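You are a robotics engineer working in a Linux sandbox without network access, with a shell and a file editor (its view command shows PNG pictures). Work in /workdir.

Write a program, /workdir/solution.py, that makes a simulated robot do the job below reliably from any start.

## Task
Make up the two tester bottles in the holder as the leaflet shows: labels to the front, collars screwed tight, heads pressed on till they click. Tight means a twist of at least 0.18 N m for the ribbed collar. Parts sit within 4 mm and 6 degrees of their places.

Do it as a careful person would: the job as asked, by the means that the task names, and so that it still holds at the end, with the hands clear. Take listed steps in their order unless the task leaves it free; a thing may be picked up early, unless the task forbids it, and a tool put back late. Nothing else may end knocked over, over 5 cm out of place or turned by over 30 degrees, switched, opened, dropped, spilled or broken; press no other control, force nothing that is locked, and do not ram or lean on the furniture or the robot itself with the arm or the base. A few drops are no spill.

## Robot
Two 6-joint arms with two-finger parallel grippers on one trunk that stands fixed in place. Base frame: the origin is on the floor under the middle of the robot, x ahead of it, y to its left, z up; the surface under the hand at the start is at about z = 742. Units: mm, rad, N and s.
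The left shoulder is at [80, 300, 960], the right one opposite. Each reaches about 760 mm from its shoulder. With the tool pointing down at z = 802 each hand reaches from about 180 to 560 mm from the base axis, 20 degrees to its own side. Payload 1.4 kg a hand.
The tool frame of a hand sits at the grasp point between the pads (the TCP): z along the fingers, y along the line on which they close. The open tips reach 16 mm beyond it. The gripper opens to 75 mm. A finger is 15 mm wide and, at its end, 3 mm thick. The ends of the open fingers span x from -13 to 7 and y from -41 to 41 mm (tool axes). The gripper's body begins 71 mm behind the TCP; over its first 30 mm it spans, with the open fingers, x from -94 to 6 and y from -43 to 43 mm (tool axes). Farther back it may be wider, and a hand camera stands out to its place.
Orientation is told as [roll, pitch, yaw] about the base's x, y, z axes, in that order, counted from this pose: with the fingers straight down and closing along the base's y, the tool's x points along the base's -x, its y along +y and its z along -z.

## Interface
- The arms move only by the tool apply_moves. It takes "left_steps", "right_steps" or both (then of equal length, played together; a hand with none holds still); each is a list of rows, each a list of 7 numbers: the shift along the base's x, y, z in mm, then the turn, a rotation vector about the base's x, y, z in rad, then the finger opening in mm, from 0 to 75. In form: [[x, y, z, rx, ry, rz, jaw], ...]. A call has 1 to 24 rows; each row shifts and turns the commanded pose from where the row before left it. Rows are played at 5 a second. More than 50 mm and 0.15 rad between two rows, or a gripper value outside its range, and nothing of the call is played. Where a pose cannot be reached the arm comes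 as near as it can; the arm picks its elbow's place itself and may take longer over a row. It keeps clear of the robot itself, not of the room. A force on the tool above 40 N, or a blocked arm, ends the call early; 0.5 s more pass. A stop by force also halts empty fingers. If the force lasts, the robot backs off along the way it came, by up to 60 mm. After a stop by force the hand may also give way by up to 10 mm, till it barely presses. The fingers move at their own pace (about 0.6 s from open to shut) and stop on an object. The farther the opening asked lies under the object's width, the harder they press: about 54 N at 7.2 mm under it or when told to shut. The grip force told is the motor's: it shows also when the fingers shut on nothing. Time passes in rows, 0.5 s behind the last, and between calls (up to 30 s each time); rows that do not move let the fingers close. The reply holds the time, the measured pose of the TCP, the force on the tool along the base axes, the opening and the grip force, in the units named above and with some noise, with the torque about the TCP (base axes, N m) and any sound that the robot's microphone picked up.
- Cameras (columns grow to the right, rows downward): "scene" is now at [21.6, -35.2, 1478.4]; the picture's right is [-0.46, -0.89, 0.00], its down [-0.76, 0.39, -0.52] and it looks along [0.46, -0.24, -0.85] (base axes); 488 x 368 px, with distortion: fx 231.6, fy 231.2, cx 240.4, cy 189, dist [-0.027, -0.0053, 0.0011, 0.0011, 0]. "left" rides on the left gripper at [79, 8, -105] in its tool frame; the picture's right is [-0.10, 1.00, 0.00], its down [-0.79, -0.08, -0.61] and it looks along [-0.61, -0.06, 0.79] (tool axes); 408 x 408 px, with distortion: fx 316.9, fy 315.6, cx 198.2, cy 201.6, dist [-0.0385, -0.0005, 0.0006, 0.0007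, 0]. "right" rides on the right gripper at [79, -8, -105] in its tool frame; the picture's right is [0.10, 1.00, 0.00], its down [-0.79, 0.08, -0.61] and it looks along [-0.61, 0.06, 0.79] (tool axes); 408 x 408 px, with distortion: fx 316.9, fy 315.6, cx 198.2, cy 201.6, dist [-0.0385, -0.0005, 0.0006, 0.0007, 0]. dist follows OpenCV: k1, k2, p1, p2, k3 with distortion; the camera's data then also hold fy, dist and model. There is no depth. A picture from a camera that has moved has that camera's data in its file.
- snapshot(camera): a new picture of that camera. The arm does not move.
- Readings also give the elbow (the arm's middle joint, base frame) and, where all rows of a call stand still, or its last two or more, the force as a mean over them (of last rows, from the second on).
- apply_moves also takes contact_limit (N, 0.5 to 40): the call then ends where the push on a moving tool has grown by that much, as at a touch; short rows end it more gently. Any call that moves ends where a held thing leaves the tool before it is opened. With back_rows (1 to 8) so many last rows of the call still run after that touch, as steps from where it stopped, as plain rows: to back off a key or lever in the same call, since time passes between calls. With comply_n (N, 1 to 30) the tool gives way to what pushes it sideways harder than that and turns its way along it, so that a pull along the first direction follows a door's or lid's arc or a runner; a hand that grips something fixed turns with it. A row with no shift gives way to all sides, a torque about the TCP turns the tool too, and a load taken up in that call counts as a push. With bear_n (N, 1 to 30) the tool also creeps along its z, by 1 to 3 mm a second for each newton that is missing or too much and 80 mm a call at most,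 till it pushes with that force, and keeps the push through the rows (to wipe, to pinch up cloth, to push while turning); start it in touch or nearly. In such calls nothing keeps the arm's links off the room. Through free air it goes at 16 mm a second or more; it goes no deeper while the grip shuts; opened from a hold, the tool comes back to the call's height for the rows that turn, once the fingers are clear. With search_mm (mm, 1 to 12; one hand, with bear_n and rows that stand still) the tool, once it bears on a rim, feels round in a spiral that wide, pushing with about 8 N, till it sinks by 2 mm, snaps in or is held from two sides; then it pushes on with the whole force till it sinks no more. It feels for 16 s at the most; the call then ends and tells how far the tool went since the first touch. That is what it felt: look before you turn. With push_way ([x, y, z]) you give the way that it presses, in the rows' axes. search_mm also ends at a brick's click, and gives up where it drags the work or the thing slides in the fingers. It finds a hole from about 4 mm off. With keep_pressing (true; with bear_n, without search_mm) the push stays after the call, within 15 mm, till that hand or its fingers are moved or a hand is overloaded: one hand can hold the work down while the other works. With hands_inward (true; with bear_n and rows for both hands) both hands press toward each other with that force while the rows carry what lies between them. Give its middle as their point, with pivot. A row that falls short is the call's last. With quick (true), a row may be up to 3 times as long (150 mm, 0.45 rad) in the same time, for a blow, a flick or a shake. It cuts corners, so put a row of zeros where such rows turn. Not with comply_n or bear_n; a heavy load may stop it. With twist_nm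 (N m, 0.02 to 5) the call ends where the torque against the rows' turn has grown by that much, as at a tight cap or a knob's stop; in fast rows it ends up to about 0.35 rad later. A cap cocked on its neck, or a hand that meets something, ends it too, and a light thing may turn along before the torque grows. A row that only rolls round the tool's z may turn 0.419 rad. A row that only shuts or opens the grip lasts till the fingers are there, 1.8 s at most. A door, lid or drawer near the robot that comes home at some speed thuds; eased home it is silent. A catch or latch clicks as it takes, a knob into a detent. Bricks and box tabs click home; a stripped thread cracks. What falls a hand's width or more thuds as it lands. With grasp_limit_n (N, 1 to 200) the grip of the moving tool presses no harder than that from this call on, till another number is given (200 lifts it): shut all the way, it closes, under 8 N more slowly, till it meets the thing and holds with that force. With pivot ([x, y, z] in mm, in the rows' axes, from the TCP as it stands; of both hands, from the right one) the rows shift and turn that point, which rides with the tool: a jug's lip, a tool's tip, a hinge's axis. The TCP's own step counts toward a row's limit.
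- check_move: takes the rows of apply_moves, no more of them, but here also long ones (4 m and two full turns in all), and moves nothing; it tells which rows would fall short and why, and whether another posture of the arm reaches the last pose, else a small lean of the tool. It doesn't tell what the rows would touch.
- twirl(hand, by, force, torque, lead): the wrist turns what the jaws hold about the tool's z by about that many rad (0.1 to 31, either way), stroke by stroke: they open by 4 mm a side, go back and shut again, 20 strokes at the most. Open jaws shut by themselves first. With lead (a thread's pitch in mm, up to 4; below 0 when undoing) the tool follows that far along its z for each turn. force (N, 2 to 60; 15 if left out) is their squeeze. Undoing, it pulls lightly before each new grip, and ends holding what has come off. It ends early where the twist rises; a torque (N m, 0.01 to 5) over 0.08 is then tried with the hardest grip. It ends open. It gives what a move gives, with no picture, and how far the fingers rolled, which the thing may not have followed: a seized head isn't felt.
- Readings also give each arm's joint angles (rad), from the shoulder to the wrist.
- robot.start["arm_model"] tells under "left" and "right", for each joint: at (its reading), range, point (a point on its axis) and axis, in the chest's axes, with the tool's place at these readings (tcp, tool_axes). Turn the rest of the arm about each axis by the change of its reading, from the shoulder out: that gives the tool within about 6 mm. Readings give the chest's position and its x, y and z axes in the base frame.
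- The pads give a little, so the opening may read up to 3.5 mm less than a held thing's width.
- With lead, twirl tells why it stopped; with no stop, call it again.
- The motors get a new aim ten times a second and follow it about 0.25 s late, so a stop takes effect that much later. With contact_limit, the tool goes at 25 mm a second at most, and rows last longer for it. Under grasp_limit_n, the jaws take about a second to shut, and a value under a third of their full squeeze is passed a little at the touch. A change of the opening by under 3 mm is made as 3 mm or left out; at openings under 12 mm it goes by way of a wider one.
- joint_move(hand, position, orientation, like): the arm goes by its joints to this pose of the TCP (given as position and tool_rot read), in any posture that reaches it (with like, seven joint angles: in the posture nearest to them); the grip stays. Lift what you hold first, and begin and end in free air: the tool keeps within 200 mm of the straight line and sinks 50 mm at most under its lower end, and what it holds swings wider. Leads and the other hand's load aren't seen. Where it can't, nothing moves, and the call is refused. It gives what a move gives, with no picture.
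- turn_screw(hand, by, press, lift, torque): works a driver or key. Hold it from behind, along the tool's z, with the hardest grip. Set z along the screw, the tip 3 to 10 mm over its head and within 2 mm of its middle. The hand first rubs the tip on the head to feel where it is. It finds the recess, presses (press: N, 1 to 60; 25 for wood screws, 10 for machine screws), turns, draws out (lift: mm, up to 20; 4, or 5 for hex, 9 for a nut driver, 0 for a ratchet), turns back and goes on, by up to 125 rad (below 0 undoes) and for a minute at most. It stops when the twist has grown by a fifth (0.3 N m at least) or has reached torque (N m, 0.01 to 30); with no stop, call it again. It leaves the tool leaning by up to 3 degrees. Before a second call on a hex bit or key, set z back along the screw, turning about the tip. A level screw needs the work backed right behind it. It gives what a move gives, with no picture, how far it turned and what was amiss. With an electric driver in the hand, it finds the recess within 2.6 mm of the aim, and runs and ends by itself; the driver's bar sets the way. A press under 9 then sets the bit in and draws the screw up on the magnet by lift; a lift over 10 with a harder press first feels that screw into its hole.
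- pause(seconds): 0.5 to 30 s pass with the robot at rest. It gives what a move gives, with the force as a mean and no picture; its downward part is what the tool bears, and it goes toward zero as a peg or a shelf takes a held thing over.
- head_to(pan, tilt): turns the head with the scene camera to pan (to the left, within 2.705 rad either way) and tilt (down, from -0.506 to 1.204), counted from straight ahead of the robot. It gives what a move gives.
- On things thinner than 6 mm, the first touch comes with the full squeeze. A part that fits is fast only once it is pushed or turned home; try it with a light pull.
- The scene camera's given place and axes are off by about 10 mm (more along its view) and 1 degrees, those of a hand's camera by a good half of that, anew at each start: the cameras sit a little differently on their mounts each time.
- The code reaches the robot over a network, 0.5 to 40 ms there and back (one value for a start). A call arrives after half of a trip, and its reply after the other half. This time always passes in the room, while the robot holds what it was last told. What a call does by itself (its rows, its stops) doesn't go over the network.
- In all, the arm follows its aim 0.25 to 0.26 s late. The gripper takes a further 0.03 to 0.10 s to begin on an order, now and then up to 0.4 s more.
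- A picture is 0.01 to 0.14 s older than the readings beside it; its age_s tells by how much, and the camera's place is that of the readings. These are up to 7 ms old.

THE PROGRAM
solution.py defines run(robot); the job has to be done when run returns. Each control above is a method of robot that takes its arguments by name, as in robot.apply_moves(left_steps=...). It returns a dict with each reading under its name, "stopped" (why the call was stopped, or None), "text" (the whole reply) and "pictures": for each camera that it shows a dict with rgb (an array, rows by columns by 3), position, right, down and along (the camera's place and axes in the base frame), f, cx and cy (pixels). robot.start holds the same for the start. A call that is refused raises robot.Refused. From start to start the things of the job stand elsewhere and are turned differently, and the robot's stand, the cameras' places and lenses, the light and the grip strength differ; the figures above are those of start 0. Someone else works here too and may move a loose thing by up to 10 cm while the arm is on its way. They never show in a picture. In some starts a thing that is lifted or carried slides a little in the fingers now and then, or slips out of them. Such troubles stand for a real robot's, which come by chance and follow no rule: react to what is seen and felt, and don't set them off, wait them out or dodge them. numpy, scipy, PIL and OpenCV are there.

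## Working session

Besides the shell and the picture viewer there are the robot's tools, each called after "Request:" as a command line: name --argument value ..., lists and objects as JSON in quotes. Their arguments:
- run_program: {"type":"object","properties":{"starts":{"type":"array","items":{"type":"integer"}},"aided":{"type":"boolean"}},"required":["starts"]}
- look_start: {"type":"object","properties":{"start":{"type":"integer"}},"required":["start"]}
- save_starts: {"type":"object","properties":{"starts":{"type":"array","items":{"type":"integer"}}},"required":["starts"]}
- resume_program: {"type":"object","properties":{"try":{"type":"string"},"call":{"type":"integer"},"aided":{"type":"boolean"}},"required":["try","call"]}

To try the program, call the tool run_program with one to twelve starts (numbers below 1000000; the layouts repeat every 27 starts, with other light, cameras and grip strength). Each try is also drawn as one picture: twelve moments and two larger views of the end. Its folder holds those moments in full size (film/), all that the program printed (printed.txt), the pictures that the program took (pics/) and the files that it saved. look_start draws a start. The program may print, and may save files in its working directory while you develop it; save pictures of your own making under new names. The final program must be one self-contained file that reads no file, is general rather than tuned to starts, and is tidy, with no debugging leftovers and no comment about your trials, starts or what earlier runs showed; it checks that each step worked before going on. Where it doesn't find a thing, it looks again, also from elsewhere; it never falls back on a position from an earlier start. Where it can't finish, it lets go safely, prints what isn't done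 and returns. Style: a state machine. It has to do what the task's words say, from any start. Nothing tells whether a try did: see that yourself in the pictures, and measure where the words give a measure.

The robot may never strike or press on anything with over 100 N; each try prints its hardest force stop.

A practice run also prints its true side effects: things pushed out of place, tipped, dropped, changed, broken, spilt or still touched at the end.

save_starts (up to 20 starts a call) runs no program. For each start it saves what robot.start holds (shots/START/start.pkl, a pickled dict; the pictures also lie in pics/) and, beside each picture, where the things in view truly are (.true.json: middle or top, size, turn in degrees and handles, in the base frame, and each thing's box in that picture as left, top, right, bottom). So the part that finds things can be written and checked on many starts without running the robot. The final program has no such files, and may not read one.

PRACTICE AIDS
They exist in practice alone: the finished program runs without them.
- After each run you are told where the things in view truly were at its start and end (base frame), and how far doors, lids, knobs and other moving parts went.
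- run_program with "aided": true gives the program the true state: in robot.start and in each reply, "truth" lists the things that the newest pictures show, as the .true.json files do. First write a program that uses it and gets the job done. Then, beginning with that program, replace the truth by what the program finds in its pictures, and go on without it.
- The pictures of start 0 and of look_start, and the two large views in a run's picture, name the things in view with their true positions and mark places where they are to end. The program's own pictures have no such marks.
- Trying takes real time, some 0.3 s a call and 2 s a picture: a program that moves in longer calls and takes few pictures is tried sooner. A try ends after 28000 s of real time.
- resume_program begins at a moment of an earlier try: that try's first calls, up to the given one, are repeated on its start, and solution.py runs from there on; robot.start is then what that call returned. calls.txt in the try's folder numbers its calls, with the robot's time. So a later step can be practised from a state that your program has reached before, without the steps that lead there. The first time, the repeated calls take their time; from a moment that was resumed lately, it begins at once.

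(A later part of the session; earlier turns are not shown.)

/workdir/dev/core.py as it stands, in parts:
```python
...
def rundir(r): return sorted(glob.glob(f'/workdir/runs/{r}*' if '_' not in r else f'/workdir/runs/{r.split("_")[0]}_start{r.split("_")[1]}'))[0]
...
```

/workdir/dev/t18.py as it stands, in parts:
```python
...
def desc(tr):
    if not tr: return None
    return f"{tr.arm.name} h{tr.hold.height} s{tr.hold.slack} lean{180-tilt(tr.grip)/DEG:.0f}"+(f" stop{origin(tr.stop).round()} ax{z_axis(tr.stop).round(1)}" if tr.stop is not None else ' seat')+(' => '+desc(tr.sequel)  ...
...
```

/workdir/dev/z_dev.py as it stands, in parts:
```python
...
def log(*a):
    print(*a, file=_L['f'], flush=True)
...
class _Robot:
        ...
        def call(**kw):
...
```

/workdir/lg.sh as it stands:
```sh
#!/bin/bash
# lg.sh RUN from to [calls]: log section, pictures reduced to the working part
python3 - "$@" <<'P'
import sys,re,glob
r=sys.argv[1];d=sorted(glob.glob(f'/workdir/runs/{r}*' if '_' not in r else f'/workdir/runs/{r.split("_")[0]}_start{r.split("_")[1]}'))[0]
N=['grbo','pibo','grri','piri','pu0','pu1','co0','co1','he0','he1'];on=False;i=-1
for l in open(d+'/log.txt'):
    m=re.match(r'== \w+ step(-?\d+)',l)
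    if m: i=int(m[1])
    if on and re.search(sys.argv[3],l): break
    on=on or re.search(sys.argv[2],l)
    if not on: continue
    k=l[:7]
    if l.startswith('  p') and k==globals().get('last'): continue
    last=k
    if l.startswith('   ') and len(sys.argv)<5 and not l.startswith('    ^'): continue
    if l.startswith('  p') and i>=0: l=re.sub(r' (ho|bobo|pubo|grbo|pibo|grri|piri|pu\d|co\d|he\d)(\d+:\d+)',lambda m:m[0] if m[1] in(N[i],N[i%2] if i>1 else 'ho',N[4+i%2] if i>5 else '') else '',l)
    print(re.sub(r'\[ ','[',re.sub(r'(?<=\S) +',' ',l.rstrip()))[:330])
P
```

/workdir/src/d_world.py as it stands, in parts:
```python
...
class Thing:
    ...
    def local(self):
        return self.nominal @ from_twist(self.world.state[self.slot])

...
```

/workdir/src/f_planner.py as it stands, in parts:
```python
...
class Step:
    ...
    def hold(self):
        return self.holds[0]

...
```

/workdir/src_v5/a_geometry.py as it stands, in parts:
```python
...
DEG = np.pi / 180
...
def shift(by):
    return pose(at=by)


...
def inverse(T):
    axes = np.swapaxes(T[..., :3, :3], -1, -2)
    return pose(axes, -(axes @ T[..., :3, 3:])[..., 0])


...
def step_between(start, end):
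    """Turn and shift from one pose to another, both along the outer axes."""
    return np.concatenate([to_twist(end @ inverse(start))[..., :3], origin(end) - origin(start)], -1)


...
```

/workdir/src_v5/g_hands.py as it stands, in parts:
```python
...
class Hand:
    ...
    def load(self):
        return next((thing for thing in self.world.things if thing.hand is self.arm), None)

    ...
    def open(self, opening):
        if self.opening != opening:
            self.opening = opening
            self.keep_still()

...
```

Request:
run_program --starts '[56,64,65,66,67,68,69,70,71,72]' --aided true

```text
start 56: the program ran to its end; ended at 2305 s after 1033 calls; force stops 0; side effects: tester pump2 on the floor; picture: runs/036_start56/film.png
truly, at the start (base frame, mm): green bottle middle [524.0, 74.0, 833.0], turned -97.0 degrees; green neck ring middle [427.0, 152.0, 759.0], turned -75.0 degrees; pump middle [465.0, -324.0, 858.0], turned -100.0 degrees; pink bottle middle [558.0, 203.0, 833.0], turned -174.0 degrees; pink neck ring middle [410.0, 77.0, 759.0], turned -163.0 degrees; pump middle [453.0, -393.0, 858.0], turned -100.0 degrees; ribbed collar middle [386.0, -266.0, 763.0], turned -100.0 degrees; pump head middle [375.0, -382.0, 762.0], turned 78.0 degrees; ribbed collar middle [377.0, -318.0, 763.0], turned -100.0 degrees; pump head middle [346.0, -414.0, 764.0], turned -100.0 degrees; pump board middle [412.0, -350.0, 829.0], turned -100.0 degrees; bottle holder middle [427.0, -94.0, 771.0], turned -100.0 degrees; bottle board middle [490.0, 129.0, 749.0], turned -97.0 degrees
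truly, at the end (base frame, mm): green bottle middle [440.0, -46.0, 837.0], turned -102.0 degrees; green neck ring middle [440.0, -46.0, 891.0], turned -97.0 degrees; pump middle [440.0, -46.0, 862.0], turned -67.0 degrees; pink bottle middle [423.0, -143.0, 837.0], turned -100.0 degrees; pink neck ring middle [423.0, -144.0, 891.0], turned -175.0 degrees; ribbed collar middle [386.0, -266.0, 763.0], turned -100.0 degrees; pump head middle [376.0, -379.0, 762.0], turned 84.0 degrees; ribbed collar middle [377.0, -318.0, 763.0], turned -100.0 degrees; pump head middle [346.0, -414.0, 764.0], turned -100.0 degrees; pump board middle [412.0, -350.0, 829.0], turned -100.0 degrees
pump for the pink bottle: the right arm stopped in row 1: the held thing left the tool
pump for the pink bottle: it is nowhere to be seen
pump for the pink bottle: it is nowhere to be seen
pump for the pink bottle: it is nowhere to be seen
pump for the pink bottle: it is nowhere to be seen
pump for the pink bottle: it is nowhere to be seen
pump for the pink bottle: it is nowhere to be seen
pump for the pink bottle: it is nowhere to be seen
pump for the pink bottle: it is nowhere to be seen
Not done: pump for the pink bottle; collar for the green bottle; collar for the pink bottle; head for the green bottle; head for the pink bottle

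start 64: the program ran to its end; ended at 1130 s after 681 calls; force stops 0; side effects: none; picture: runs/036_start64/film.png
truly, at the start (base frame, mm): green bottle middle [418.0, 378.0, 819.0], turned -79.0 degrees; green neck ring middle [336.0, 457.0, 745.0], turned -106.0 degrees; pump middle [548.0, -13.0, 844.0], turned -75.0 degrees; pink bottle middle [413.0, 470.0, 819.0], turned -162.0 degrees; pump middle [566.0, -80.0, 844.0], turned -75.0 degrees; ribbed collar middle [452.0, 6.0, 749.0], turned -75.0 degrees; pump head middle [465.0, -95.0, 750.0], turned -75.0 degrees; ribbed collar middle [465.0, -44.0, 749.0], turned -75.0 degrees; pump head middle [478.0, -144.0, 750.0], turned -75.0 degrees; pump board middle [510.0, -59.0, 815.0], turned -75.0 degrees; bottle board middle [369.0, 420.0, 735.0], turned -79.0 degrees; bottle holder middle [416.0, 180.0, 757.0], turned -75.0 degrees; teal t-shirt middle [776.0, -205.0, 759.0], its own corners (two of the hem, then the upper outer ends) [[842.0, -206.0, 733.0], [792.0, -129.0, 733.0], [756.0, -111.0, 732.0], [840.0, -273.0, 732.0]], the middle of its top edge [675.0, -210.0, 733.0], 20% lying open
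truly, at the end (base frame, mm): green bottle middle [408.0, 236.0, 823.0], turned -73.0 degrees; green neck ring middle [409.0, 235.0, 877.0], turned -138.0 degrees; pump middle [409.0, 236.0, 848.0], turned 35.0 degrees; pink bottle middle [443.0, 127.0, 821.0], turned -68.0 degrees; pink neck ring middle [444.0, 123.0, 875.0], turned -176.0 degrees; pump middle [444.0, 125.0, 846.0], turned 172.0 degrees; ribbed collar middle [445.0, 122.0, 897.0], turned -14.0 degrees; pump head middle [465.0, -95.0, 750.0], turned -75.0 degrees; ribbed collar middle [408.0, 236.0, 898.0], turned 53.0 degrees; pump head middle [478.0, -144.0, 750.0], turned -75.0 degrees; bottle board middle [369.0, 420.0, 735.0], turned -79.0 degrees; orange towel middle [528.0, 680.0, 758.0], its own corners [[604.0, 578.0, 733.0], [483.0, 677.0, 735.0], [558.0, 730.0, 769.0], [582.0, 614.0, 774.0]], 17% lying open
pump for the pink bottle: the right arm stopped in row 1: the held thing left the tool
collar for the green bottle: the left arm stopped in row 1: the held thing left the tool
collar for the pink bottle: the left arm stopped in row 1: the held thing left the tool
collar for the pink bottle: the left arm stopped in row 6 (left hand): the held thing left the tool; the commanded pose is now the measured one
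collar for the pink bottle: the left arm fell short
collar for the pink bottle: it is not where it was
collar for the pink bottle: it is not where it was
collar for the pink bottle: it is not where it was
collar for the pink bottle: it is not where it was
collar for the pink bottle: it is not where it was
collar for the pink bottle: it is not where it was
Not done: collar for the pink bottle; head for the green bottle; head for the pink bottle

start 65: the program ran to its end; ended at 949 s after 596 calls; force stops 0; side effects: tester collar1 on the floor; picture: runs/036_start65/film.png
truly, at the start (base frame, mm): green bottle middle [486.0, 157.0, 831.0], turned 48.0 degrees; pump middle [555.0, -241.0, 856.0], turned -84.0 degrees; pink bottle middle [473.0, 233.0, 831.0], turned -21.0 degrees; pink neck ring middle [392.0, 145.0, 757.0], turned -30.0 degrees; pump middle [562.0, -310.0, 856.0], turned -84.0 degrees; ribbed collar middle [463.0, -207.0, 761.0], turned -84.0 degrees; pump head middle [461.0, -310.0, 762.0], turned -84.0 degrees; ribbed collar middle [469.0, -259.0, 761.0], turned -84.0 degrees; pump head middle [505.0, -354.0, 762.0], turned 61.0 degrees; bottle board middle [450.0, 231.0, 747.0], turned -84.0 degrees; pump board middle [511.0, -280.0, 827.0], turned -84.0 degrees; bottle holder middle [456.0, -30.0, 769.0], turned -84.0 degrees
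truly, at the end (base frame, mm): green bottle middle [455.0, 20.0, 835.0], turned -86.0 degrees; green neck ring middle [455.0, 20.0, 889.0], turned -50.0 degrees; pump middle [455.0, 20.0, 860.0], turned -59.0 degrees; pink bottle middle [466.0, -79.0, 835.0], turned -85.0 degrees; pink neck ring middle [467.0, -79.0, 889.0], turned -52.0 degrees; pump middle [465.0, -80.0, 860.0], turned 168.0 degrees; pump head middle [461.0, -310.0, 762.0], turned -84.0 degrees; ribbed collar middle [455.0, 20.0, 910.0], turned -18.0 degrees; pump head middle [505.0, -354.0, 762.0], turned 61.0 degrees
green bottle for the holder: it is not where it was
pump for the pink bottle: the right arm stopped in row 1: the held thing left the tool
pump for the pink bottle: no free way for the right arm
pump for the pink bottle: it is not where it was
pump for the pink bottle: the fingers missed it
pump for the pink bottle: the fingers missed it
collar for the green bottle: the left arm stopped in row 1: the held thing left the tool
collar for the pink bottle: it can't be got at
collar for the pink bottle: it can't be got at
collar for the pink bottle: it can't be got at
collar for the pink bottle: it can't be got at
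collar for the pink bottle: it can't be got at
collar for the pink bottle: it can't be got at
collar for the pink bottle: it can't be got at
collar for the pink bottle: it can't be got at
collar for the pink bottle: it can't be got at
Not done: collar for the pink bottle; head for the green bottle; head for the pink bottle

start 66: the program ran to its end; ended at 612 s after 377 calls; force stops 0; side effects: none; picture: runs/036_start66/film.png
truly, at the start (base frame, mm): green bottle middle [489.0, 329.0, 822.0], turned -88.0 degrees; green neck ring middle [357.0, 357.0, 744.0], turned 15.0 degrees; pump middle [559.0, -69.0, 846.0], turned -73.0 degrees; pink bottle middle [499.0, 462.0, 822.0], turned -95.0 degrees; pink neck ring middle [434.0, 357.0, 748.0], turned -95.0 degrees; pump middle [579.0, -136.0, 846.0], turned -73.0 degrees; ribbed collar middle [478.0, -40.0, 752.0], turned 88.0 degrees; pump head middle [479.0, -155.0, 753.0], turned -73.0 degrees; ribbed collar middle [477.0, -103.0, 752.0], turned -73.0 degrees; pump head middle [494.0, -203.0, 753.0], turned -73.0 degrees; bottle board middle [448.0, 378.0, 738.0], turned -88.0 degrees
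truly, at the end (base frame, mm): green bottle middle [447.0, 180.0, 826.0], turned -81.0 degrees; green neck ring middle [448.0, 180.0, 880.0], turned -9.0 degrees; pump middle [447.0, 180.0, 850.0], turned 6.0 degrees; pink bottle middle [465.0, 83.0, 826.0], turned -79.0 degrees; pink neck ring middle [466.0, 83.0, 880.0], turned -134.0 degrees; pump middle [429.0, -155.0, 745.0], turned 103.0 degrees; ribbed collar middle [478.0, -40.0, 752.0], turned 88.0 degrees; pump head middle [479.0, -156.0, 753.0], turned -74.0 degrees; ribbed collar middle [477.0, -103.0, 752.0], turned -73.0 degrees; pump head middle [494.0, -203.0, 753.0], turned -73.0 degrees; bottle board middle [448.0, 378.0, 738.0], turned -88.0 degrees
pump for the green bottle: the right arm stopped in row 1: the held thing left the tool
pump for the pink bottle: the right arm stopped in row 1: the held thing left the tool
pump for the pink bottle: it can't be got at
pump for the pink bottle: it can't be got at
pump for the pink bottle: it can't be got at
pump for the pink bottle: it can't be got at
pump for the pink bottle: it can't be got at
pump for the pink bottle: it can't be got at
pump for the pink bottle: it can't be got at
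pump for the pink bottle: it can't be got at
Not done: pump for the pink bottle; collar for the green bottle; collar for the pink bottle; head for the green bottle; head for the pink bottle

start 67: the program ran to its end; ended at 1113 s after 676 calls; force stops 0; side effects: none; picture: runs/036_start67/film.png
truly, at the start (base frame, mm): green bottle middle [458.0, 222.0, 832.0], turned -84.0 degrees; green neck ring middle [366.0, 328.0, 758.0], turned -39.0 degrees; pump middle [549.0, -179.0, 857.0], turned -80.0 degrees; pink bottle middle [463.0, 307.0, 832.0], turned -81.0 degrees; pink neck ring middle [388.0, 254.0, 758.0], turned -21.0 degrees; pump middle [562.0, -248.0, 857.0], turned -80.0 degrees; ribbed collar middle [455.0, -153.0, 762.0], turned -80.0 degrees; pump head middle [460.0, -255.0, 763.0], turned -80.0 degrees; ribbed collar middle [464.0, -204.0, 762.0], turned -80.0 degrees; pump head middle [469.0, -305.0, 763.0], turned -80.0 degrees; bottle board middle [413.0, 267.0, 748.0], turned -84.0 degrees; orange towel middle [585.0, 513.0, 770.0], its own corners [[653.0, 404.0, 745.0], [540.0, 514.0, 747.0], [619.0, 560.0, 781.0], [634.0, 443.0, 786.0]], 17% lying open; pump board middle [508.0, -222.0, 828.0], turned -80.0 degrees
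truly, at the end (base frame, mm): green bottle middle [430.0, 74.0, 836.0], turned -82.0 degrees; green neck ring middle [431.0, 74.0, 890.0], turned -84.0 degrees; pump middle [430.0, 74.0, 861.0], turned -32.0 degrees; pink bottle middle [447.0, -25.0, 836.0], turned -81.0 degrees; pink neck ring middle [446.0, -24.0, 890.0], turned -70.0 degrees; pump middle [447.0, -24.0, 861.0], turned -56.0 degrees; ribbed collar middle [430.0, 74.0, 911.0], turned 131.0 degrees; pump head middle [194.0, 190.0, 752.0], turned -59.0 degrees; ribbed collar middle [447.0, -25.0, 911.0], turned -152.0 degrees; pump head middle [469.0, -305.0, 763.0], turned -80.0 degrees; bottle board middle [413.0, 267.0, 748.0], turned -84.0 degrees; orange towel middle [585.0, 513.0, 770.0], its own corners [[653.0, 404.0, 745.0], [540.0, 514.0, 747.0], [619.0, 560.0, 781.0], [634.0, 443.0, 786.0]], 17% lying open
collar for the green bottle: the left arm stopped in row 1: the held thing left the tool
collar for the pink bottle: the left arm stopped in row 1: the held thing left the tool
head for the green bottle: the right arm stopped in row 1: the held thing left the tool
head for the green bottle: its nozzle points another way than it seemed
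head for the green bottle: no room to put the head down
head for the green bottle: no room to put the head down
head for the green bottle: no room to put the head down
head for the green bottle: no room to put the head down
head for the green bottle: no room to put the head down
head for the green bottle: no room to put the head down
head for the green bottle: no room to put the head down
Not done: head for the green bottle; head for the pink bottle

start 68: the program ran to its end; ended at 593 s after 371 calls; force stops 0; side effects: none; picture: runs/036_start68/film.png
truly, at the start (base frame, mm): green bottle middle [478.0, 265.0, 835.0], turned -73.0 degrees; green neck ring middle [363.0, 370.0, 761.0], turned -101.0 degrees; pump middle [544.0, -149.0, 860.0], turned -81.0 degrees; pink bottle middle [471.0, 356.0, 835.0], turned -169.0 degrees; pink neck ring middle [421.0, 252.0, 761.0], turned 137.0 degrees; pump middle [554.0, -218.0, 860.0], turned -81.0 degrees; ribbed collar middle [450.0, -120.0, 765.0], turned -81.0 degrees; pump head middle [474.0, -211.0, 766.0], turned -85.0 degrees; ribbed collar middle [458.0, -171.0, 765.0], turned -81.0 degrees; pump head middle [460.0, -272.0, 766.0], turned -81.0 degrees; bottle board middle [426.0, 302.0, 751.0], turned -73.0 degrees; pump board middle [501.0, -191.0, 831.0], turned -81.0 degrees; bottle holder middle [434.0, 57.0, 773.0], turned -81.0 degrees; orange towel middle [600.0, 542.0, 773.0], its own corners [[664.0, 432.0, 748.0], [555.0, 544.0, 750.0], [635.0, 588.0, 784.0], [646.0, 470.0, 789.0]], 17% lying open; teal t-shirt middle [750.0, -365.0, 775.0], its own corners (two of the hem, then the upper outer ends) [[815.0, -373.0, 748.0], [774.0, -291.0, 748.0], [740.0, -269.0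, 748.0], [806.0, -440.0, 748.0]], the middle of its top edge [648.0, -359.0, 748.0], 20% lying open
truly, at the end (base frame, mm): green bottle middle [432.0, 107.0, 839.0], turned -82.0 degrees; green neck ring middle [432.0, 106.0, 893.0], turned -146.0 degrees; pump middle [432.0, 107.0, 864.0], turned -52.0 degrees; pink bottle middle [447.0, 8.0, 839.0], turned -81.0 degrees; pink neck ring middle [448.0, 7.0, 893.0], turned 97.0 degrees; pump middle [610.0, -230.0, 760.0], turned 66.0 degrees; ribbed collar middle [450.0, -120.0, 765.0], turned -81.0 degrees; pump head middle [474.0, -211.0, 766.0], turned -85.0 degrees; ribbed collar middle [458.0, -171.0, 765.0], turned -81.0 degrees; pump head middle [460.0, -272.0, 766.0], turned -81.0 degrees; bottle board middle [426.0, 302.0, 751.0], turned -73.0 degrees
pump for the pink bottle: the right arm stopped in row 1: the held thing left the tool
pump for the pink bottle: it is not where it was
pump for the pink bottle: it is not where it was
pump for the pink bottle: it is not where it was
pump for the pink bottle: no free way for the right arm
pump for the pink bottle: no free way for the right arm
pump for the pink bottle: no free way for the right arm
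pump for the pink bottle: no free way for the right arm
pump for the pink bottle: no free way for the right arm
Not done: pump for the pink bottle; collar for the green bottle; collar for the pink bottle; head for the green bottle; head for the pink bottle

start 69: the program ran to its end; ended at 1825 s after 1063 calls; force stops 0; side effects: none; picture: runs/036_start69/film.png
truly, at the start (base frame, mm): green bottle middle [589.0, 53.0, 823.0], turned -103.0 degrees; green neck ring middle [466.0, 172.0, 741.0], turned 56.0 degrees; pump middle [555.0, -351.0, 848.0], turned -96.0 degrees; pink bottle middle [598.0, 170.0, 823.0], turned -151.0 degrees; pink neck ring middle [504.0, 112.0, 749.0], turned -24.0 degrees; pump middle [548.0, -421.0, 848.0], turned -96.0 degrees; ribbed collar middle [461.0, -274.0, 753.0], turned -168.0 degrees; pump head middle [449.0, -400.0, 754.0], turned -96.0 degrees; ribbed collar middle [467.0, -351.0, 753.0], turned -96.0 degrees; pump head middle [444.0, -449.0, 754.0], turned -96.0 degrees; pump board middle [504.0, -381.0, 819.0], turned -96.0 degrees; bottle board middle [561.0, 110.0, 739.0], turned -103.0 degrees
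truly, at the end (base frame, mm): green bottle middle [509.0, -74.0, 827.0], turned -96.0 degrees; green neck ring middle [509.0, -74.0, 881.0], turned 24.0 degrees; pump middle [509.0, -74.0, 852.0], turned -63.0 degrees; pink bottle middle [499.0, -174.0, 827.0], turned -96.0 degrees; pink neck ring middle [499.0, -173.0, 881.0], turned -60.0 degrees; pump middle [500.0, -174.0, 852.0], turned -141.0 degrees; ribbed collar middle [509.0, -74.0, 902.0], turned -18.0 degrees; pump head middle [487.0, -172.0, 946.0], turned -99.0 degrees; ribbed collar middle [499.0, -174.0, 902.0], turned 68.0 degrees; pump head middle [496.0, -72.0, 947.0], turned -97.0 degrees; pump board middle [504.0, -381.0, 819.0], turned -96.0 degrees
pink bottle for the holder: the left arm is at the end of its reach
pump for the pink bottle: the right arm stopped in row 1: the held thing left the tool
collar for the green bottle: it is not where it was
collar for the green bottle: the right arm stopped in row 1: the held thing left the tool
collar for the pink bottle: the right arm stopped in row 1: the held thing left the tool
head for the green bottle: the right arm stopped in row 1: the held thing left the tool
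head for the pink bottle: the right arm stopped in row 1: the held thing left the tool
head for the pink bottle: no room to put the head down
head for the pink bottle: no room to put the head down
Both testers are made up.

start 70: the program ran to its end; ended at 1448 s after 841 calls; force stops 0; side effects: none; picture: runs/036_start70/film.png
truly, at the start (base frame, mm): green bottle middle [505.0, 45.0, 833.0], turned -7.0 degrees; green neck ring middle [418.0, 203.0, 756.0], turned 56.0 degrees; pump middle [448.0, -348.0, 857.0], turned -101.0 degrees; pink bottle middle [542.0, 158.0, 833.0], turned -101.0 degrees; pink neck ring middle [446.0, 86.0, 759.0], turned -101.0 degrees; pump middle [435.0, -417.0, 857.0], turned -101.0 degrees; ribbed collar middle [371.0, -289.0, 763.0], turned -101.0 degrees; pump head middle [338.0, -386.0, 764.0], turned -101.0 degrees; ribbed collar middle [360.0, -340.0, 763.0], turned -101.0 degrees; pump head middle [328.0, -435.0, 764.0], turned -101.0 degrees; pump board middle [394.0, -373.0, 829.0], turned -101.0 degrees; bottle holder middle [415.0, -117.0, 771.0], turned -101.0 degrees; bottle board middle [493.0, 117.0, 749.0], turned -101.0 degrees
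truly, at the end (base frame, mm): green bottle middle [430.0, -69.0, 837.0], turned -103.0 degrees; green neck ring middle [430.0, -69.0, 891.0], turned -28.0 degrees; pump middle [430.0, -69.0, 861.0], turned -43.0 degrees; pink bottle middle [410.0, -167.0, 837.0], turned -102.0 degrees; pink neck ring middle [410.0, -167.0, 891.0], turned -133.0 degrees; pump middle [410.0, -167.0, 861.0], turned 7.0 degrees; ribbed collar middle [410.0, -167.0, 912.0], turned 157.0 degrees; pump head middle [361.0, 44.0, 756.0], turned 10.0 degrees; ribbed collar middle [430.0, -69.0, 912.0], turned -45.0 degrees; pump head middle [328.0, -435.0, 764.0], turned -101.0 degrees; pump board middle [394.0, -373.0, 829.0], turned -101.0 degrees; teal t-shirt middle [569.0, -621.0, 772.0], its own corners (two of the hem, then the upper outer ends) [[627.0, -652.0, 746.0], [616.0, -560.0, 746.0], [592.0, -528.0, 746.0], [596.0, -711.0, 746.0]], the middle of its top edge [475.0, -581.0, 746.0], 20% lying open
pump for the pink bottle: the right arm stopped in row 1: the held thing left the tool
collar for the green bottle: the right arm stopped in row 1: the held thing left the tool
collar for the pink bottle: the right arm stopped in row 1: the held thing left the tool
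head for the green bottle: the right arm stopped in row 1: the held thing left the tool
head for the green bottle: no room to put the head down
head for the green bottle: no room to put the head down
head for the green bottle: no room to put the head down
head for the green bottle: no room to put the head down
head for the green bottle: no room to put the head down
head for the green bottle: no room to put the head down
head for the green bottle: no room to put the head down
head for the green bottle: no room to put the head down
Not done: head for the green bottle; head for the pink bottle

start 71: the program ran to its end; ended at 3398 s after 1587 calls; force stops 0; side effects: none; picture: runs/036_start71/film.png
truly, at the start (base frame, mm): green bottle middle [543.0, 86.0, 832.0], turned -80.0 degrees; green neck ring middle [599.0, 208.0, 750.0], turned -92.0 degrees; pump middle [540.0, -307.0, 856.0], turned -88.0 degrees; pink bottle middle [531.0, 209.0, 832.0], turned -90.0 degrees; pink neck ring middle [396.0, 133.0, 754.0], turned 170.0 degrees; pump middle [542.0, -377.0, 856.0], turned -88.0 degrees; ribbed collar middle [450.0, -267.0, 762.0], turned -88.0 degrees; pump head middle [441.0, -370.0, 763.0], turned -88.0 degrees; ribbed collar middle [452.0, -319.0, 762.0], turned -88.0 degrees; pump head middle [443.0, -420.0, 763.0], turned -88.0 degrees; bottle board middle [492.0, 159.0, 748.0], turned -90.0 degrees; pump board middle [493.0, -344.0, 828.0], turned -88.0 degrees
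truly, at the end (base frame, mm): green bottle middle [468.0, -36.0, 836.0], turned -90.0 degrees; green neck ring middle [467.0, -36.0, 890.0], turned -127.0 degrees; pink bottle middle [469.0, -137.0, 836.0], turned -91.0 degrees; pink neck ring middle [469.0, -137.0, 890.0], turned 162.0 degrees; pump middle [469.0, -136.0, 860.0], turned -60.0 degrees; ribbed collar middle [468.0, -36.0, 911.0], turned -73.0 degrees; pump head middle [455.0, -36.0, 954.0], turned -91.0 degrees; ribbed collar middle [469.0, -137.0, 911.0], turned -178.0 degrees; pump board middle [493.0, -344.0, 828.0], turned -88.0 degrees
collar for the green bottle: the right arm stopped in row 1: the held thing left the tool
collar for the pink bottle: the right arm stopped in row 1: the held thing left the tool
head for the green bottle: the right arm stopped in row 1: the held thing left the tool
head for the pink bottle: the right arm stopped in row 1: the held thing left the tool
head for the pink bottle: it is nowhere to be seen
head for the pink bottle: it is nowhere to be seen
head for the pink bottle: no free way for the right arm
head for the pink bottle: the right arm fell short
head for the pink bottle: no free way for the left arm
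head for the pink bottle: no free way for the right arm
head for the pink bottle: no free way for the right arm
head for the pink bottle: it is nowhere to be seen
Not done: head for the pink bottle

start 72: the program ran to its end; ended at 395 s after 287 calls; force stops 0; side effects: none; picture: runs/036_start72/film.png
truly, at the start (base frame, mm): green bottle middle [599.0, 212.0, 819.0], turned -95.0 degrees; green neck ring middle [530.0, 351.0, 745.0], turned 97.0 degrees; pump middle [587.0, -204.0, 844.0], turned -93.0 degrees; pink bottle middle [607.0, 312.0, 819.0], turned -95.0 degrees; pink neck ring middle [534.0, 198.0, 745.0], turned 57.0 degrees; pump middle [583.0, -274.0, 844.0], turned -93.0 degrees; ribbed collar middle [487.0, -122.0, 747.0], turned -7.0 degrees; pump head middle [483.0, -257.0, 750.0], turned -93.0 degrees; ribbed collar middle [480.0, -189.0, 749.0], turned -179.0 degrees; pump head middle [480.0, -307.0, 750.0], turned -93.0 degrees
truly, at the end (base frame, mm): green bottle middle [528.0, 70.0, 823.0], turned -93.0 degrees; green neck ring middle [528.0, 71.0, 877.0], turned 51.0 degrees; pump middle [529.0, 70.0, 848.0], turned -63.0 degrees; pink bottle middle [523.0, -31.0, 823.0], turned -93.0 degrees; pink neck ring middle [523.0, -31.0, 877.0], turned 26.0 degrees; pump middle [661.0, -179.0, 739.0], turned 12.0 degrees; ribbed collar middle [487.0, -122.0, 747.0], turned -7.0 degrees; pump head middle [483.0, -257.0, 750.0], turned -93.0 degrees; ribbed collar middle [480.0, -189.0, 749.0], turned -179.0 degrees; pump head middle [480.0, -307.0, 750.0], turned -93.0 degrees
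pump for the pink bottle: the right arm stopped in row 1: the held thing left the tool
pump for the pink bottle: it can't be got at
pump for the pink bottle: it can't be got at
pump for the pink bottle: it can't be got at
pump for the pink bottle: it can't be got at
pump for the pink bottle: it can't be got at
pump for the pink bottle: it can't be got at
pump for the pink bottle: it can't be got at
pump for the pink bottle: it can't be got at
Not done: pump for the pink bottle; collar for the green bottle; collar for the pink bottle; head for the green bottle; head for the pink bottle
```

```bash
cd /workdir && cat > dev/dr.py <<'E'
import sys,re,glob
for d in sorted(glob.glob(f'/workdir/runs/{sys.argv[1]}_start*')):
    on=False;o=''
    for l in open(d+'/log.txt'):
        if l.startswith('!! DROP'): o+=f"\n{d.split('start')[1]} s{l.split()[3]}:";on=True;n=0
        elif on and n<(int(sys.argv[2]) if len(sys.argv)>2 else 16):
            m=re.match(r'== (\w+) .*call(\d+)',l)
            if m and m[1] in('CHECK',): o+=' OK';on=False
            elif m and m[1] not in('CHOOSE','RECOVER','INSERT','RELEASE','PRESS'): o+=' '+m[1][:3]+(m[2] if m[1] in('PICK','HAND_OVER') else '');n+=1
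            elif l.startswith('!! Tr') and 'row 1: the held' not in l: o+=' !'+l[11:34].strip().replace(' ','_')
            elif l.startswith('  find'):
                m=re.match(r'  find (\w+) (\w).* h(\S+) t(\d+)(?:.*, (\S+)\))?',l); o+=f' ({m[1]}{m[2]}'+(f' t{m[4]}' if m[2]=='T' else '')+f'/{m[5]})'
    print(o[1:])
E
python3 dev/dr.py 036 12
```

```text
56 s5: LOC (pu1F/0) (pu1F/0) (pu1F/0) (pu1F/0) (pu1F/0) !it_is_nowhere_to_be_see LOC (pu1F/0) (pu1F/0) (pu1F/0) (pu1F/0) (pu1F/0) !it_is_nowhere_to_be_see LOC (pu1F/0) (pu1F/0) (pu1F/0) (pu1F/0) (pu1F/0) !it_is_nowhere_to_be_see LOC (pu1F/0) (pu1F/0) (pu1F/0) (pu1F/0) (pu1F/0) (pu1F/0) !it_is_nowhere_to_be_see LOC (pu1F/0) (pu1F/0) (pu1F/0) (pu1F/0) (pu1F/0) (pu1F/0) (pu1F/0) (pu1F/0) (pu1F/0) (pu1F/0) !it_is_nowhere_to_be_see LOC (pu1F/0) (pu1F/0) (pu1F/0) !it_is_nowhere_to_be_see LOC (pu1F/0) (pu1F/0) (pu1F/0) (pu1F/0) !it_is_nowhere_to_be_see LOC (pu1F/0) (pu1F/0) (pu1F/0) (pu1F/0) !it_is_nowhere_to_be_see FIN
64 s5: LOC (pu1T t86/86) PIC236 HAN246 CAR OK
64 s6: LOC (co0T t179/180) PIC319 (hoF/0) HAN330 (hoF/0) CAR OK
64 s7: LOC (co1T t179/180) PIC500 RAK LOC (co1T t179/180) PIC522 HAN533 CAR OK
65 s5: LOC (pu1T t92/93) PIC271 !no_free_way_for_the_rig PIC276 !it_is_not_where_it_was LOC (pu1F/93) (pu1F/93) (pu1T t92/93) PIC306 HAN317 SET (hoF/0) PIC336 !the_fingers_missed_it (pu1T t101/86) PIC353 !the_fingers_missed_it PIC367 HAN381 CAR
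65 s6: LOC (co0F/None) (co0T t152/None) PIC463 CAR OK
66 s4: LOC (pu0T t86/86) PIC193 HAN203 SET PIC226 HAN237 SET PIC256 HAN268 CAR OK
66 s5: LOC (pu1F/0) (pu1T t89/0) PIC355 RAK !it_can't_be_got_at PIC359 RAK !it_can't_be_got_at PIC362 RAK !it_can't_be_got_at PIC365 RAK !it_can't_be_got_at PIC368 RAK !it_can't_be_got_at PIC371
67 s6: LOC (co0T t89/90) PIC286 HAN298 CAR OK
67 s7: LOC (co1T t179/180) PIC435 HAN448 CAR OK
67 s8: LOC (he0F/0) (he0F/0) (he0T t179/180) PIC601 HAN611 !its_nozzle_points_anoth SET !no_room_to_put_the_head HAN630 SET !no_room_to_put_the_head SET !no_room_to_put_the_head HAN647 SET !no_room_to_put_the_head SET !no_room_to_put_the_head HAN663 SET
68 s5: LOC (pu1T t90/0) PIC245 (pu1F/0) !it_is_not_where_it_was LOC (pu1F/0) (pu1T t110/0) PIC271 (pu1F/0) !it_is_not_where_it_was LOC (pu1T t113/0) PIC288 (pu1F/0) !it_is_not_where_it_was LOC (pu1F/0) (pu1F/0) (pu1F/0) (pu1F/0) (pu1F/0) (pu1T t83/83) PIC346 HAN356 !no_free_way_for_the_rig !no_free_way_for_the_rig SET !no_free_way_for_the_rig !no_free_way_for_the_rig SET !no_free_way_for_the_rig FIN
69 s5: LOC (pu1F/0) (pu1T t89/89) PIC268 (co0F/180) HAN278 CAR OK
69 s6: LOC (co0T t179/180) PIC426 (hoF/0) HAN440 CAR OK
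69 s7: LOC (co1T t179/180) PIC612 RAK LOC (co1T t179/180) PIC632 HAN643 SET PIC678 (hoF/0) CAR OK
69 s8: LOC (he0T t96/93) PIC817 CAR OK
69 s9: LOC (he0F/3) (he0F/3) (he0T t178/180) PIC928 HAN940 SET PIC960 HAN972 SET !no_room_to_put_the_head SET !no_room_to_put_the_head HAN988 SET PIC1008 HAN1018
70 s5: LOC (pu1F/0) (pu1T t97/97) PIC246 (co1T t87/90) HAN256 CAR OK
70 s6: LOC (co0T t0/0) PIC352 CAR OK
70 s7: LOC (co1F/0) (co1F/0) (co1F/0) (co1T t90/90) PIC609 HAN622 CAR OK
70 s8: LOC (he0T t178/180) PIC777 HAN787 SET !no_room_to_put_the_head SET !no_room_to_put_the_head HAN801 SET !no_room_to_put_the_head SET !no_room_to_put_the_head HAN815 SET !no_room_to_put_the_head SET !no_room_to_put_the_head HAN829
71 s6: LOC (co0T t0/0) PIC292 CAR OK
71 s7: LOC (co1T t90/90) PIC419 HAN432 SET PIC466 CAR OK
71 s8: LOC (he0T t19/19) PIC599 CAR OK
71 s9: LOC (he1F/1) (he1F/1) (he1F/1) (he1F/1) (he1F/1) (he1F/1) (he1F/1) (he1F/1) (he1F/1) (he1F/1) (he1F/1) (he1F/1) (he1F/1) (he1F/1) (he1F/1) (he1F/1) (he1F/1) (he1F/1) (he1F/1) (he1F/1) (he1F/1) !it_is_nowhere_to_be_see LOC (he1F/1) (he1F/1) (he1F/1) (he1F/1) (he1F/1) (he1F/1) (he1F/1) (he1F/1) (he1F/1) (he1F/1) (he1F/1) (he1F/1) (he1F/1) (he1F/1) (he1F/1) (he1F/1) (he1F/1) (he1F/1) !it_is_nowhere_to_be_see LOC (he1F/1) (he1F/1) (he1F/1) (he1F/1) (he1F/1) (he1F/1) !no_free_way_for_the_rig LOC (he1F/1) (he1F/1) (he1F/1) !the_right_arm_fell_shor LOC (he1F/1) (he1F/1) (he1F/1) (he1F/1) (he1F/1) (he1F/1) !no_free_way_for_the_lef LOC (he1F/1) (he1F/1) (he1F/1) (he1F/1) (he1F/1) (he1F/1) (he1F/1) (he1F/1) (he1F/1) (he1F/1) (he1F/1) (he1F/1) (he1F/1) !no_free_way_for_the_rig LOC (he1F/1) (he1F/1) (he1F/1) (he1F/1) (he1F/1) (he1F/1) (he1F/1) (he1F/1) (he1F/1) (he1F/1) (he1F/1) (he1F/1) (he1F/1) (he1F/1) !no_free_way_for_the_rig LOC (he1F/1) (he1F/1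) (he1F/1) (he1F/1) (he1F/1) (he1F/1) (he1F/1) (he1F/1) (he1F/1) (he1F/1) (he1F/1) (he1F/1) (he1F/1) (he1F/1) (he1F/1) (he1F/1) (he1F/1) !it_is_nowhere_to_be_see FIN
72 s5: LOC (pu1F/0) (pu1T t87/86) PIC265 RAK !it_can't_be_got_at PIC269 RAK !it_can't_be_got_at PIC272 RAK !it_can't_be_got_at PIC275 RAK !it_can't_be_got_at PIC278 RAK !it_can't_be_got_at PIC281
```

```bash
cd /workdir/dev && cat > t22.py <<'E'
from t18 import *
for r,c in (('65',317),('66',203),('66',237),('67',630),('69',643),('69',940),('70',787),('71',432)):
    d=rundir('036_'+r); n=min(k for k in (int(os.path.basename(f)[1:].split('_')[0]) for f in glob.glob(d+'/st/c*_SET_ASIDE.job')) if k>c)
    job=load(f'{d}/st/c{n}_SET_ASIDE.job',None); L['job']=job; w=job.world; st=job.step; p=st.part; P=job.planner; tr=job.transfer
    s=step_between(inverse(tr.grip)@shift(tr.hold.height*Z),p.local@shift(tr.hold.height*Z))
    print(r,c,n,p.name,desc(tr),'slid',s[:3]/DEG,s[3:],'gap',tr.arm.gap)
E
python3 t22.py; ../lg.sh 036_64 'TIGHTEN step7' 'XXXX' c | head -42 | cut -c1-230
```

```text
65 317 322 pump right h128 s16.0 lean75 stop[ 526.  -88. 1057.] ax[-0.9  0.3  0.2] => left h166 s16.0 lean60 seat slid [-0.31 -0.58  0.29] [-0.07  0.18 -1.29] gap 13.0
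66 203 210 pump left h128 s16.0 lean90 stop[252.  57. 951.] ax[ 0.3 -0.5  0.8] => right h166 s16.0 lean60 seat slid [-0.07  0.21 -0.04] [-0.56  0.05  0.45] gap 13.1
66 237 242 pump left h128 s16.0 lean90 stop[336. 112. 976.] ax[ 0.2 -0.5  0.8] => right h166 s16.0 lean60 seat slid [-0.29 -0.18 -0.27] [-1.48  0.15  1.22] gap 13.0
67 630 637 head right h14.5 s16.0 lean165 stop[ 380.   13. 1058.] ax[ 0.3  1.  -0.1] => left h16 s16.0 lean50 stop[328.  14. 747.] ax[-0.2 -0.3  0.9] slid [ -3.3   -3.41 -12.69] [ 0.28 -0.03 -2.09] gap 23.0
69 643 663 collar left h13 s16.0 lean10 stop[380. 160. 731.] ax[-0.  0.  1.] slid [-1.37  0.13  0.15] [-0.74  0.27  0.21] gap 31.4
69 940 946 head left h14.5 s8 lean180 stop[ 345.    7. 1105.] ax[-0. -1.  0.] => right h16 s16.0 lean30 seat slid [-0.93  0.89  0.27] [ 0.65 -0.24 -1.41] gap 22.7
70 787 792 head right h14.5 s16.0 lean165 stop[ 324.  -67. 1077.] ax[ 0.5  0.7 -0.5] => left h16 s16.0 lean60 seat slid [ 0.13 -2.12 -3.36] [-0.02  0.19 -1.62] gap 22.8
71 432 451 collar left h13 s16.0 lean20 stop[340. 160. 752.] ax[ 0. -0.  1.] slid [ 0.03 -0.18  0.09] [ 0.55 -0.    0.14] gap 30.8
== TIGHTEN step7 collar call603 cpu174
   c604 t963 r n22 d[-184.2 -641.3 67.3] r[-1.5 31.3 -100.8] j48 -> [223.6 -518.7 1040.3] F[1.5 -2.3 -0.1] M[-0.05, 0.05, -0.02] g48.4/0.0 Y340
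   c605 t965 l n2 d[0. 0. 0.] r[0. 0. 0.] j48 -> [323.5 181. 944.6] F[0.8 0. -1.5] M[-0.02, 0.01, 0.01] g48.0/0.1 Y340
   c606 t968 l n10 d[99.3 -53.7 11.1] r[2.1 27.9 48.7] j48 -> [423.6 127. 955.7] F[-4.9 1.4 -2.3] M[-0.04, -0.02, -0.02] g48.0/0.0 Y340
  p237 l pibo170:90 pu160:82 co1124:87 seat[-0.5 0.1 6.4] ax[-0.5 -0.1] btilt0.4 T[1.1 -6.6 6.8] T[0.9 -6.7 6.5]
   c608 t969 l n5 d[8.2 6.2 -44.4] r[0.1 0. 0.4] j48 -> [431. 134.4 912.1] F[1.5 -1.4 0.3] M[0.02, 0.04, 0.03] g48.0/0.0 Y340
  p238 l pibo256:93 pu165:86 co1136:87 seat[-0.4 0.1 6.4] ax[-0.6 -0.2] btilt0.4 T[1.1 -6.7 6.9] T[0.9 -6.8 6.6]
   c610 t972 l n3 d[0. 0. 0.] r[0. 0. 0.] j0 {'grasp_limit_n': 45} -> [431. 134.2 911.6] F[-0.2 0.3 0.4] M[-0.01, 0.02, -0.03] g30.8/42.2 Y340
   c611 t977 l n23 d[4.2 2.6 -0.6] r[-2.8 -2. -110.1] j0 {'twist_nm': 0.45} -> [435.3 136.3 911.6] F[5.1 -1.8 2.3] M[0.06, 0.09, 0.08] g30.8/41.6 Y88
   c612 t978 l n2 d[0. 0. 0.] r[0. 0. 0.] j48 -> [435. 135.9 911.4] F[-0.6 0.3 0.4] M[0.01, 0.01, -0.01] g48.0/0.1 Y88
   c613 t982 l n16 d[-4.3 -3.6 -0.2] r[2.8 2.2 109.6] j48 -> [431.5 133.4 910.9] F[-4.8 3. -1.1] M[0.0, -0.02, -0.01] g48.0/0.0 Y88
   c614 t984 l n3 d[0. 0. 0.] r[0. 0. 0.] j0 {'grasp_limit_n': 45} -> [431.5 133.9 910.6] F[0.6 0.4 0.5] M[-0.01, 0.04, 0.02] g30.8/41.6 Y88
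   c615 t989 l n23 d[4. 2.7 -1. ] r[-3. -2.2 -109.9] j0 {'twist_nm': 0.45} -> [434.9 134.9 910. ] F[-2.4 0.4 0.9] M[0.0, 0.04, 0.1] g30.8/41.9 Y198
   c616 t990 l n2 d[0. 0. 0.] r[0. 0. 0.] j48 -> [435.2 134.8 909.5] F[-2.8 0. 0.1] M[0.01, -0.03, 0.02] g48.0/0.0 Y198
   c617 t994 l n16 d[-4.1 -2.7 0.1] r[3. 2.3 109.9] j48 -> [431.1 133. 909.2] F[-2.7 2.3 -1.6] M[-0.04, -0.02, 0.0] g48.0/0.0 Y198
   c618 t995 l n3 d[0. 0. 0.] r[0. 0. 0.] j0 {'grasp_limit_n': 45} -> [431.3 133.6 909.3] F[1.1 0.9 -0.2] M[-0.01, -0.04, 0.02] g30.8/42.6 Y198
   c619 t1001 l n23 d[4.1 2.8 -0.7] r[-3. -2.1 -109.8] j0 {'twist_nm': 0.45} -> [435.1 135.2 909. ] F[-2.8 1. 1.7] M[0.02, 0.07, 0.06] g30.8/42.3 Y307
   c620 t1002 l n2 d[0. 0. 0.] r[0. 0. 0.] j48 -> [435.1 135.1 909.4] F[-2.6 1.3 -0.5] M[0.0, 0.01, 0.02] g48.0/0.0 Y307
   c621 t1006 l n16 d[-4.1 -2.8 0.1] r[3. 2.2 109.8] j48 -> [431.1 132.6 908.5] F[-4.3 1.7 -1.8] M[-0.03, 0.02, -0.06] g48.0/0.1 Y307
   c622 t1007 l n3 d[0. 0. 0.] r[0. 0. 0.] j0 {'grasp_limit_n': 45} -> [431.3 132.8 908. ] F[0.2 0.3 0.6] M[0.01, 0.04, -0.01] g31.2/42.0 Y307
   c623 t1012 l n23 d[4.1 2.9 -0.8] r[-3. -2.2 -109.9] j0 {'twist_nm': 0.45} -> [435.2 135.7 907.8] F[-6. 1. 0.2] M[0.02, -0.01, 0.11] g31.2/41.9 Y57
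   c624 t1014 l n2 d[0. 0. 0.] r[0. 0. 0.] j48 -> [435. 135.3 908.1] F[-0.2 -0.4 -0.3] M[-0.02, 0.01, -0.02] g48.0/0.1 Y57
   c625 t1018 l n16 d[-4.2 -2.9 0.2] r[3. 2.2 109.9] j48 -> [430.6 132.7 907.3] F[-5.2 3. -0.2] M[-0.02, -0.04, -0.03] g48.0/0.1 Y57
   c626 t1019 l n3 d[0. 0. 0.] r[0. 0. 0.] j0 {'grasp_limit_n': 45} -> [430.7 133.4 907.5] F[0.8 0.8 0.3] M[0.02, 0.01, 0.01] g31.2/42.9 Y57
   c627 t1024 l n23 d[4.3 2.9 -0.7] r[-3. -2.1 -109.9] j0 {'twist_nm': 0.45} -> [435. 136.1 907.3] F[-3.1 0.6 -0.2] M[0.0, 0.02, 0.05] g31.2/42.6 Y166
   c628 t1026 l n2 d[0. 0. 0.] r[0. 0. 0.] j48 -> [434.9 136. 906.5] F[-1.2 0.5 -1.5] M[0.02, 0.0, 0.01] g48.0/0.0 Y166
   c629 t1029 l n16 d[-4.1 -3. 0. ] r[2.9 2.2 109.9] j48 -> [430.8 132.6 906.6] F[-4.7 3.6 -1.6] M[-0.04, -0.03, -0.05] g48.0/0.1 Y166
   c630 t1031 l n3 d[0. 0. 0.] r[0. 0. 0.] j0 {'grasp_limit_n': 45} -> [431.2 133.5 907.3] F[2.1 -0.9 2.9] M[-0.04, 0.04, -0.01] g30.8/41.5 Y166
   c631 t1036 l n23 d[4.2 2.9 -0.8] r[-3. -2.2 -109.9] j0 {'twist_nm': 0.45} -> [434.8 136. 907. ] F[-2.3 0.1 0.9] M[0.01, 0.05, 0.04] g30.8/41.3 Y276
   c632 t1037 l n2 d[0. 0. 0.] r[0. 0. 0.] j48 -> [435.4 135.9 906.5] F[-2.6 1. -0.4] M[0.01, 0.04, 0.0] g48.0/0.1 Y275
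   c633 t1041 l n16 d[-4.1 -3. -0.1] r[3. 2.3 109.8] j48 -> [431.6 132.1 905.8] F[-0.4 0.6 -0.5] M[0.01, 0.0, 0.0] g48.0/0.1 Y275
   c634 t1043 l n3 d[0. 0. 0.] r[0. 0. 0.] j0 {'grasp_limit_n': 45} -> [432. 133. 905.5] F[2. -0.4 1.5] M[-0.03, 0.01, -0.02] g30.8/42.3 Y275
   c635 t1047 l n23 d[4. 3.1 -0.4] r[-3. -2.2 -109.8] j0 {'twist_nm': 0.45} -> [435. 135.9 905.2] F[2.3 -0.9 1.5] M[0.03, -0.03, 0.04] g30.8/42.7 stopped in row 17 (left hand): the torque grew by the amount asked; th Y352
   c636 t1048 l n2 d[0. 0. 0.] r[0. 0. 0.] j48 -> [435. 135.9 905.1] F[-1.8 0.5 -0.2] M[-0.01, -0.02, 0.04] g48.0/0.0 Y351
   c637 t1051 l n11 d[-4. -3.2 0.7] r[2.2 1.8 75.9] j48 -> [430.7 133.2 905.8] F[-0.8 0.3 0.2] M[0.04, 0.01, 0.0] g48.0/0.1 Y351
   c638 t1053 l n3 d[0. 0. 0.] r[0. 0. 0.] j0 {'grasp_limit_n': 45} -> [433.7 117.5 910.2] F[-0.8 -6.1 4.6] M[0.31, 0.09, -0.08] g32.0/40.5 Y327
      lag [-2.8 15.4 -4.3] [-8.5 10.3 -1.5 36.9 53.8 -0.2]
   c639 t1055 l n24 d[0.8 2.1 -0. ] r[-1.1 -0.8 -44.4] j0 {'twist_nm': 0.38} -> [418.8 112.1 912. ] F[-2.9 -3.9 7.8] M[0.15, -0.39, 0.01] g3.5/10.7 stopped in row 6 (left hand): the held thing left the tool; the comman Y306
!! Trouble the left arm stopped in row 6 (left hand): the held thing left the tool; the commanded pose is now the measure
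== RECOVER step7 collar call639 cpu175
   c640 t1056 l n2 d[0. 0. 0.] r[0. 0. 0.] j0 -> [413.1 113. 911.7] F[-1.4 -2.9 6. ] M[0.1, -0.3, -0.03] g0.0/41.5
      lag [5.7 -0.9 0.3] [-1.2 2.7 -3.6 -18.8 7.2 0.2]Exception ignored on flushing sys.stdout:
BrokenPipeError: [Errno 32] Broken pipe
```

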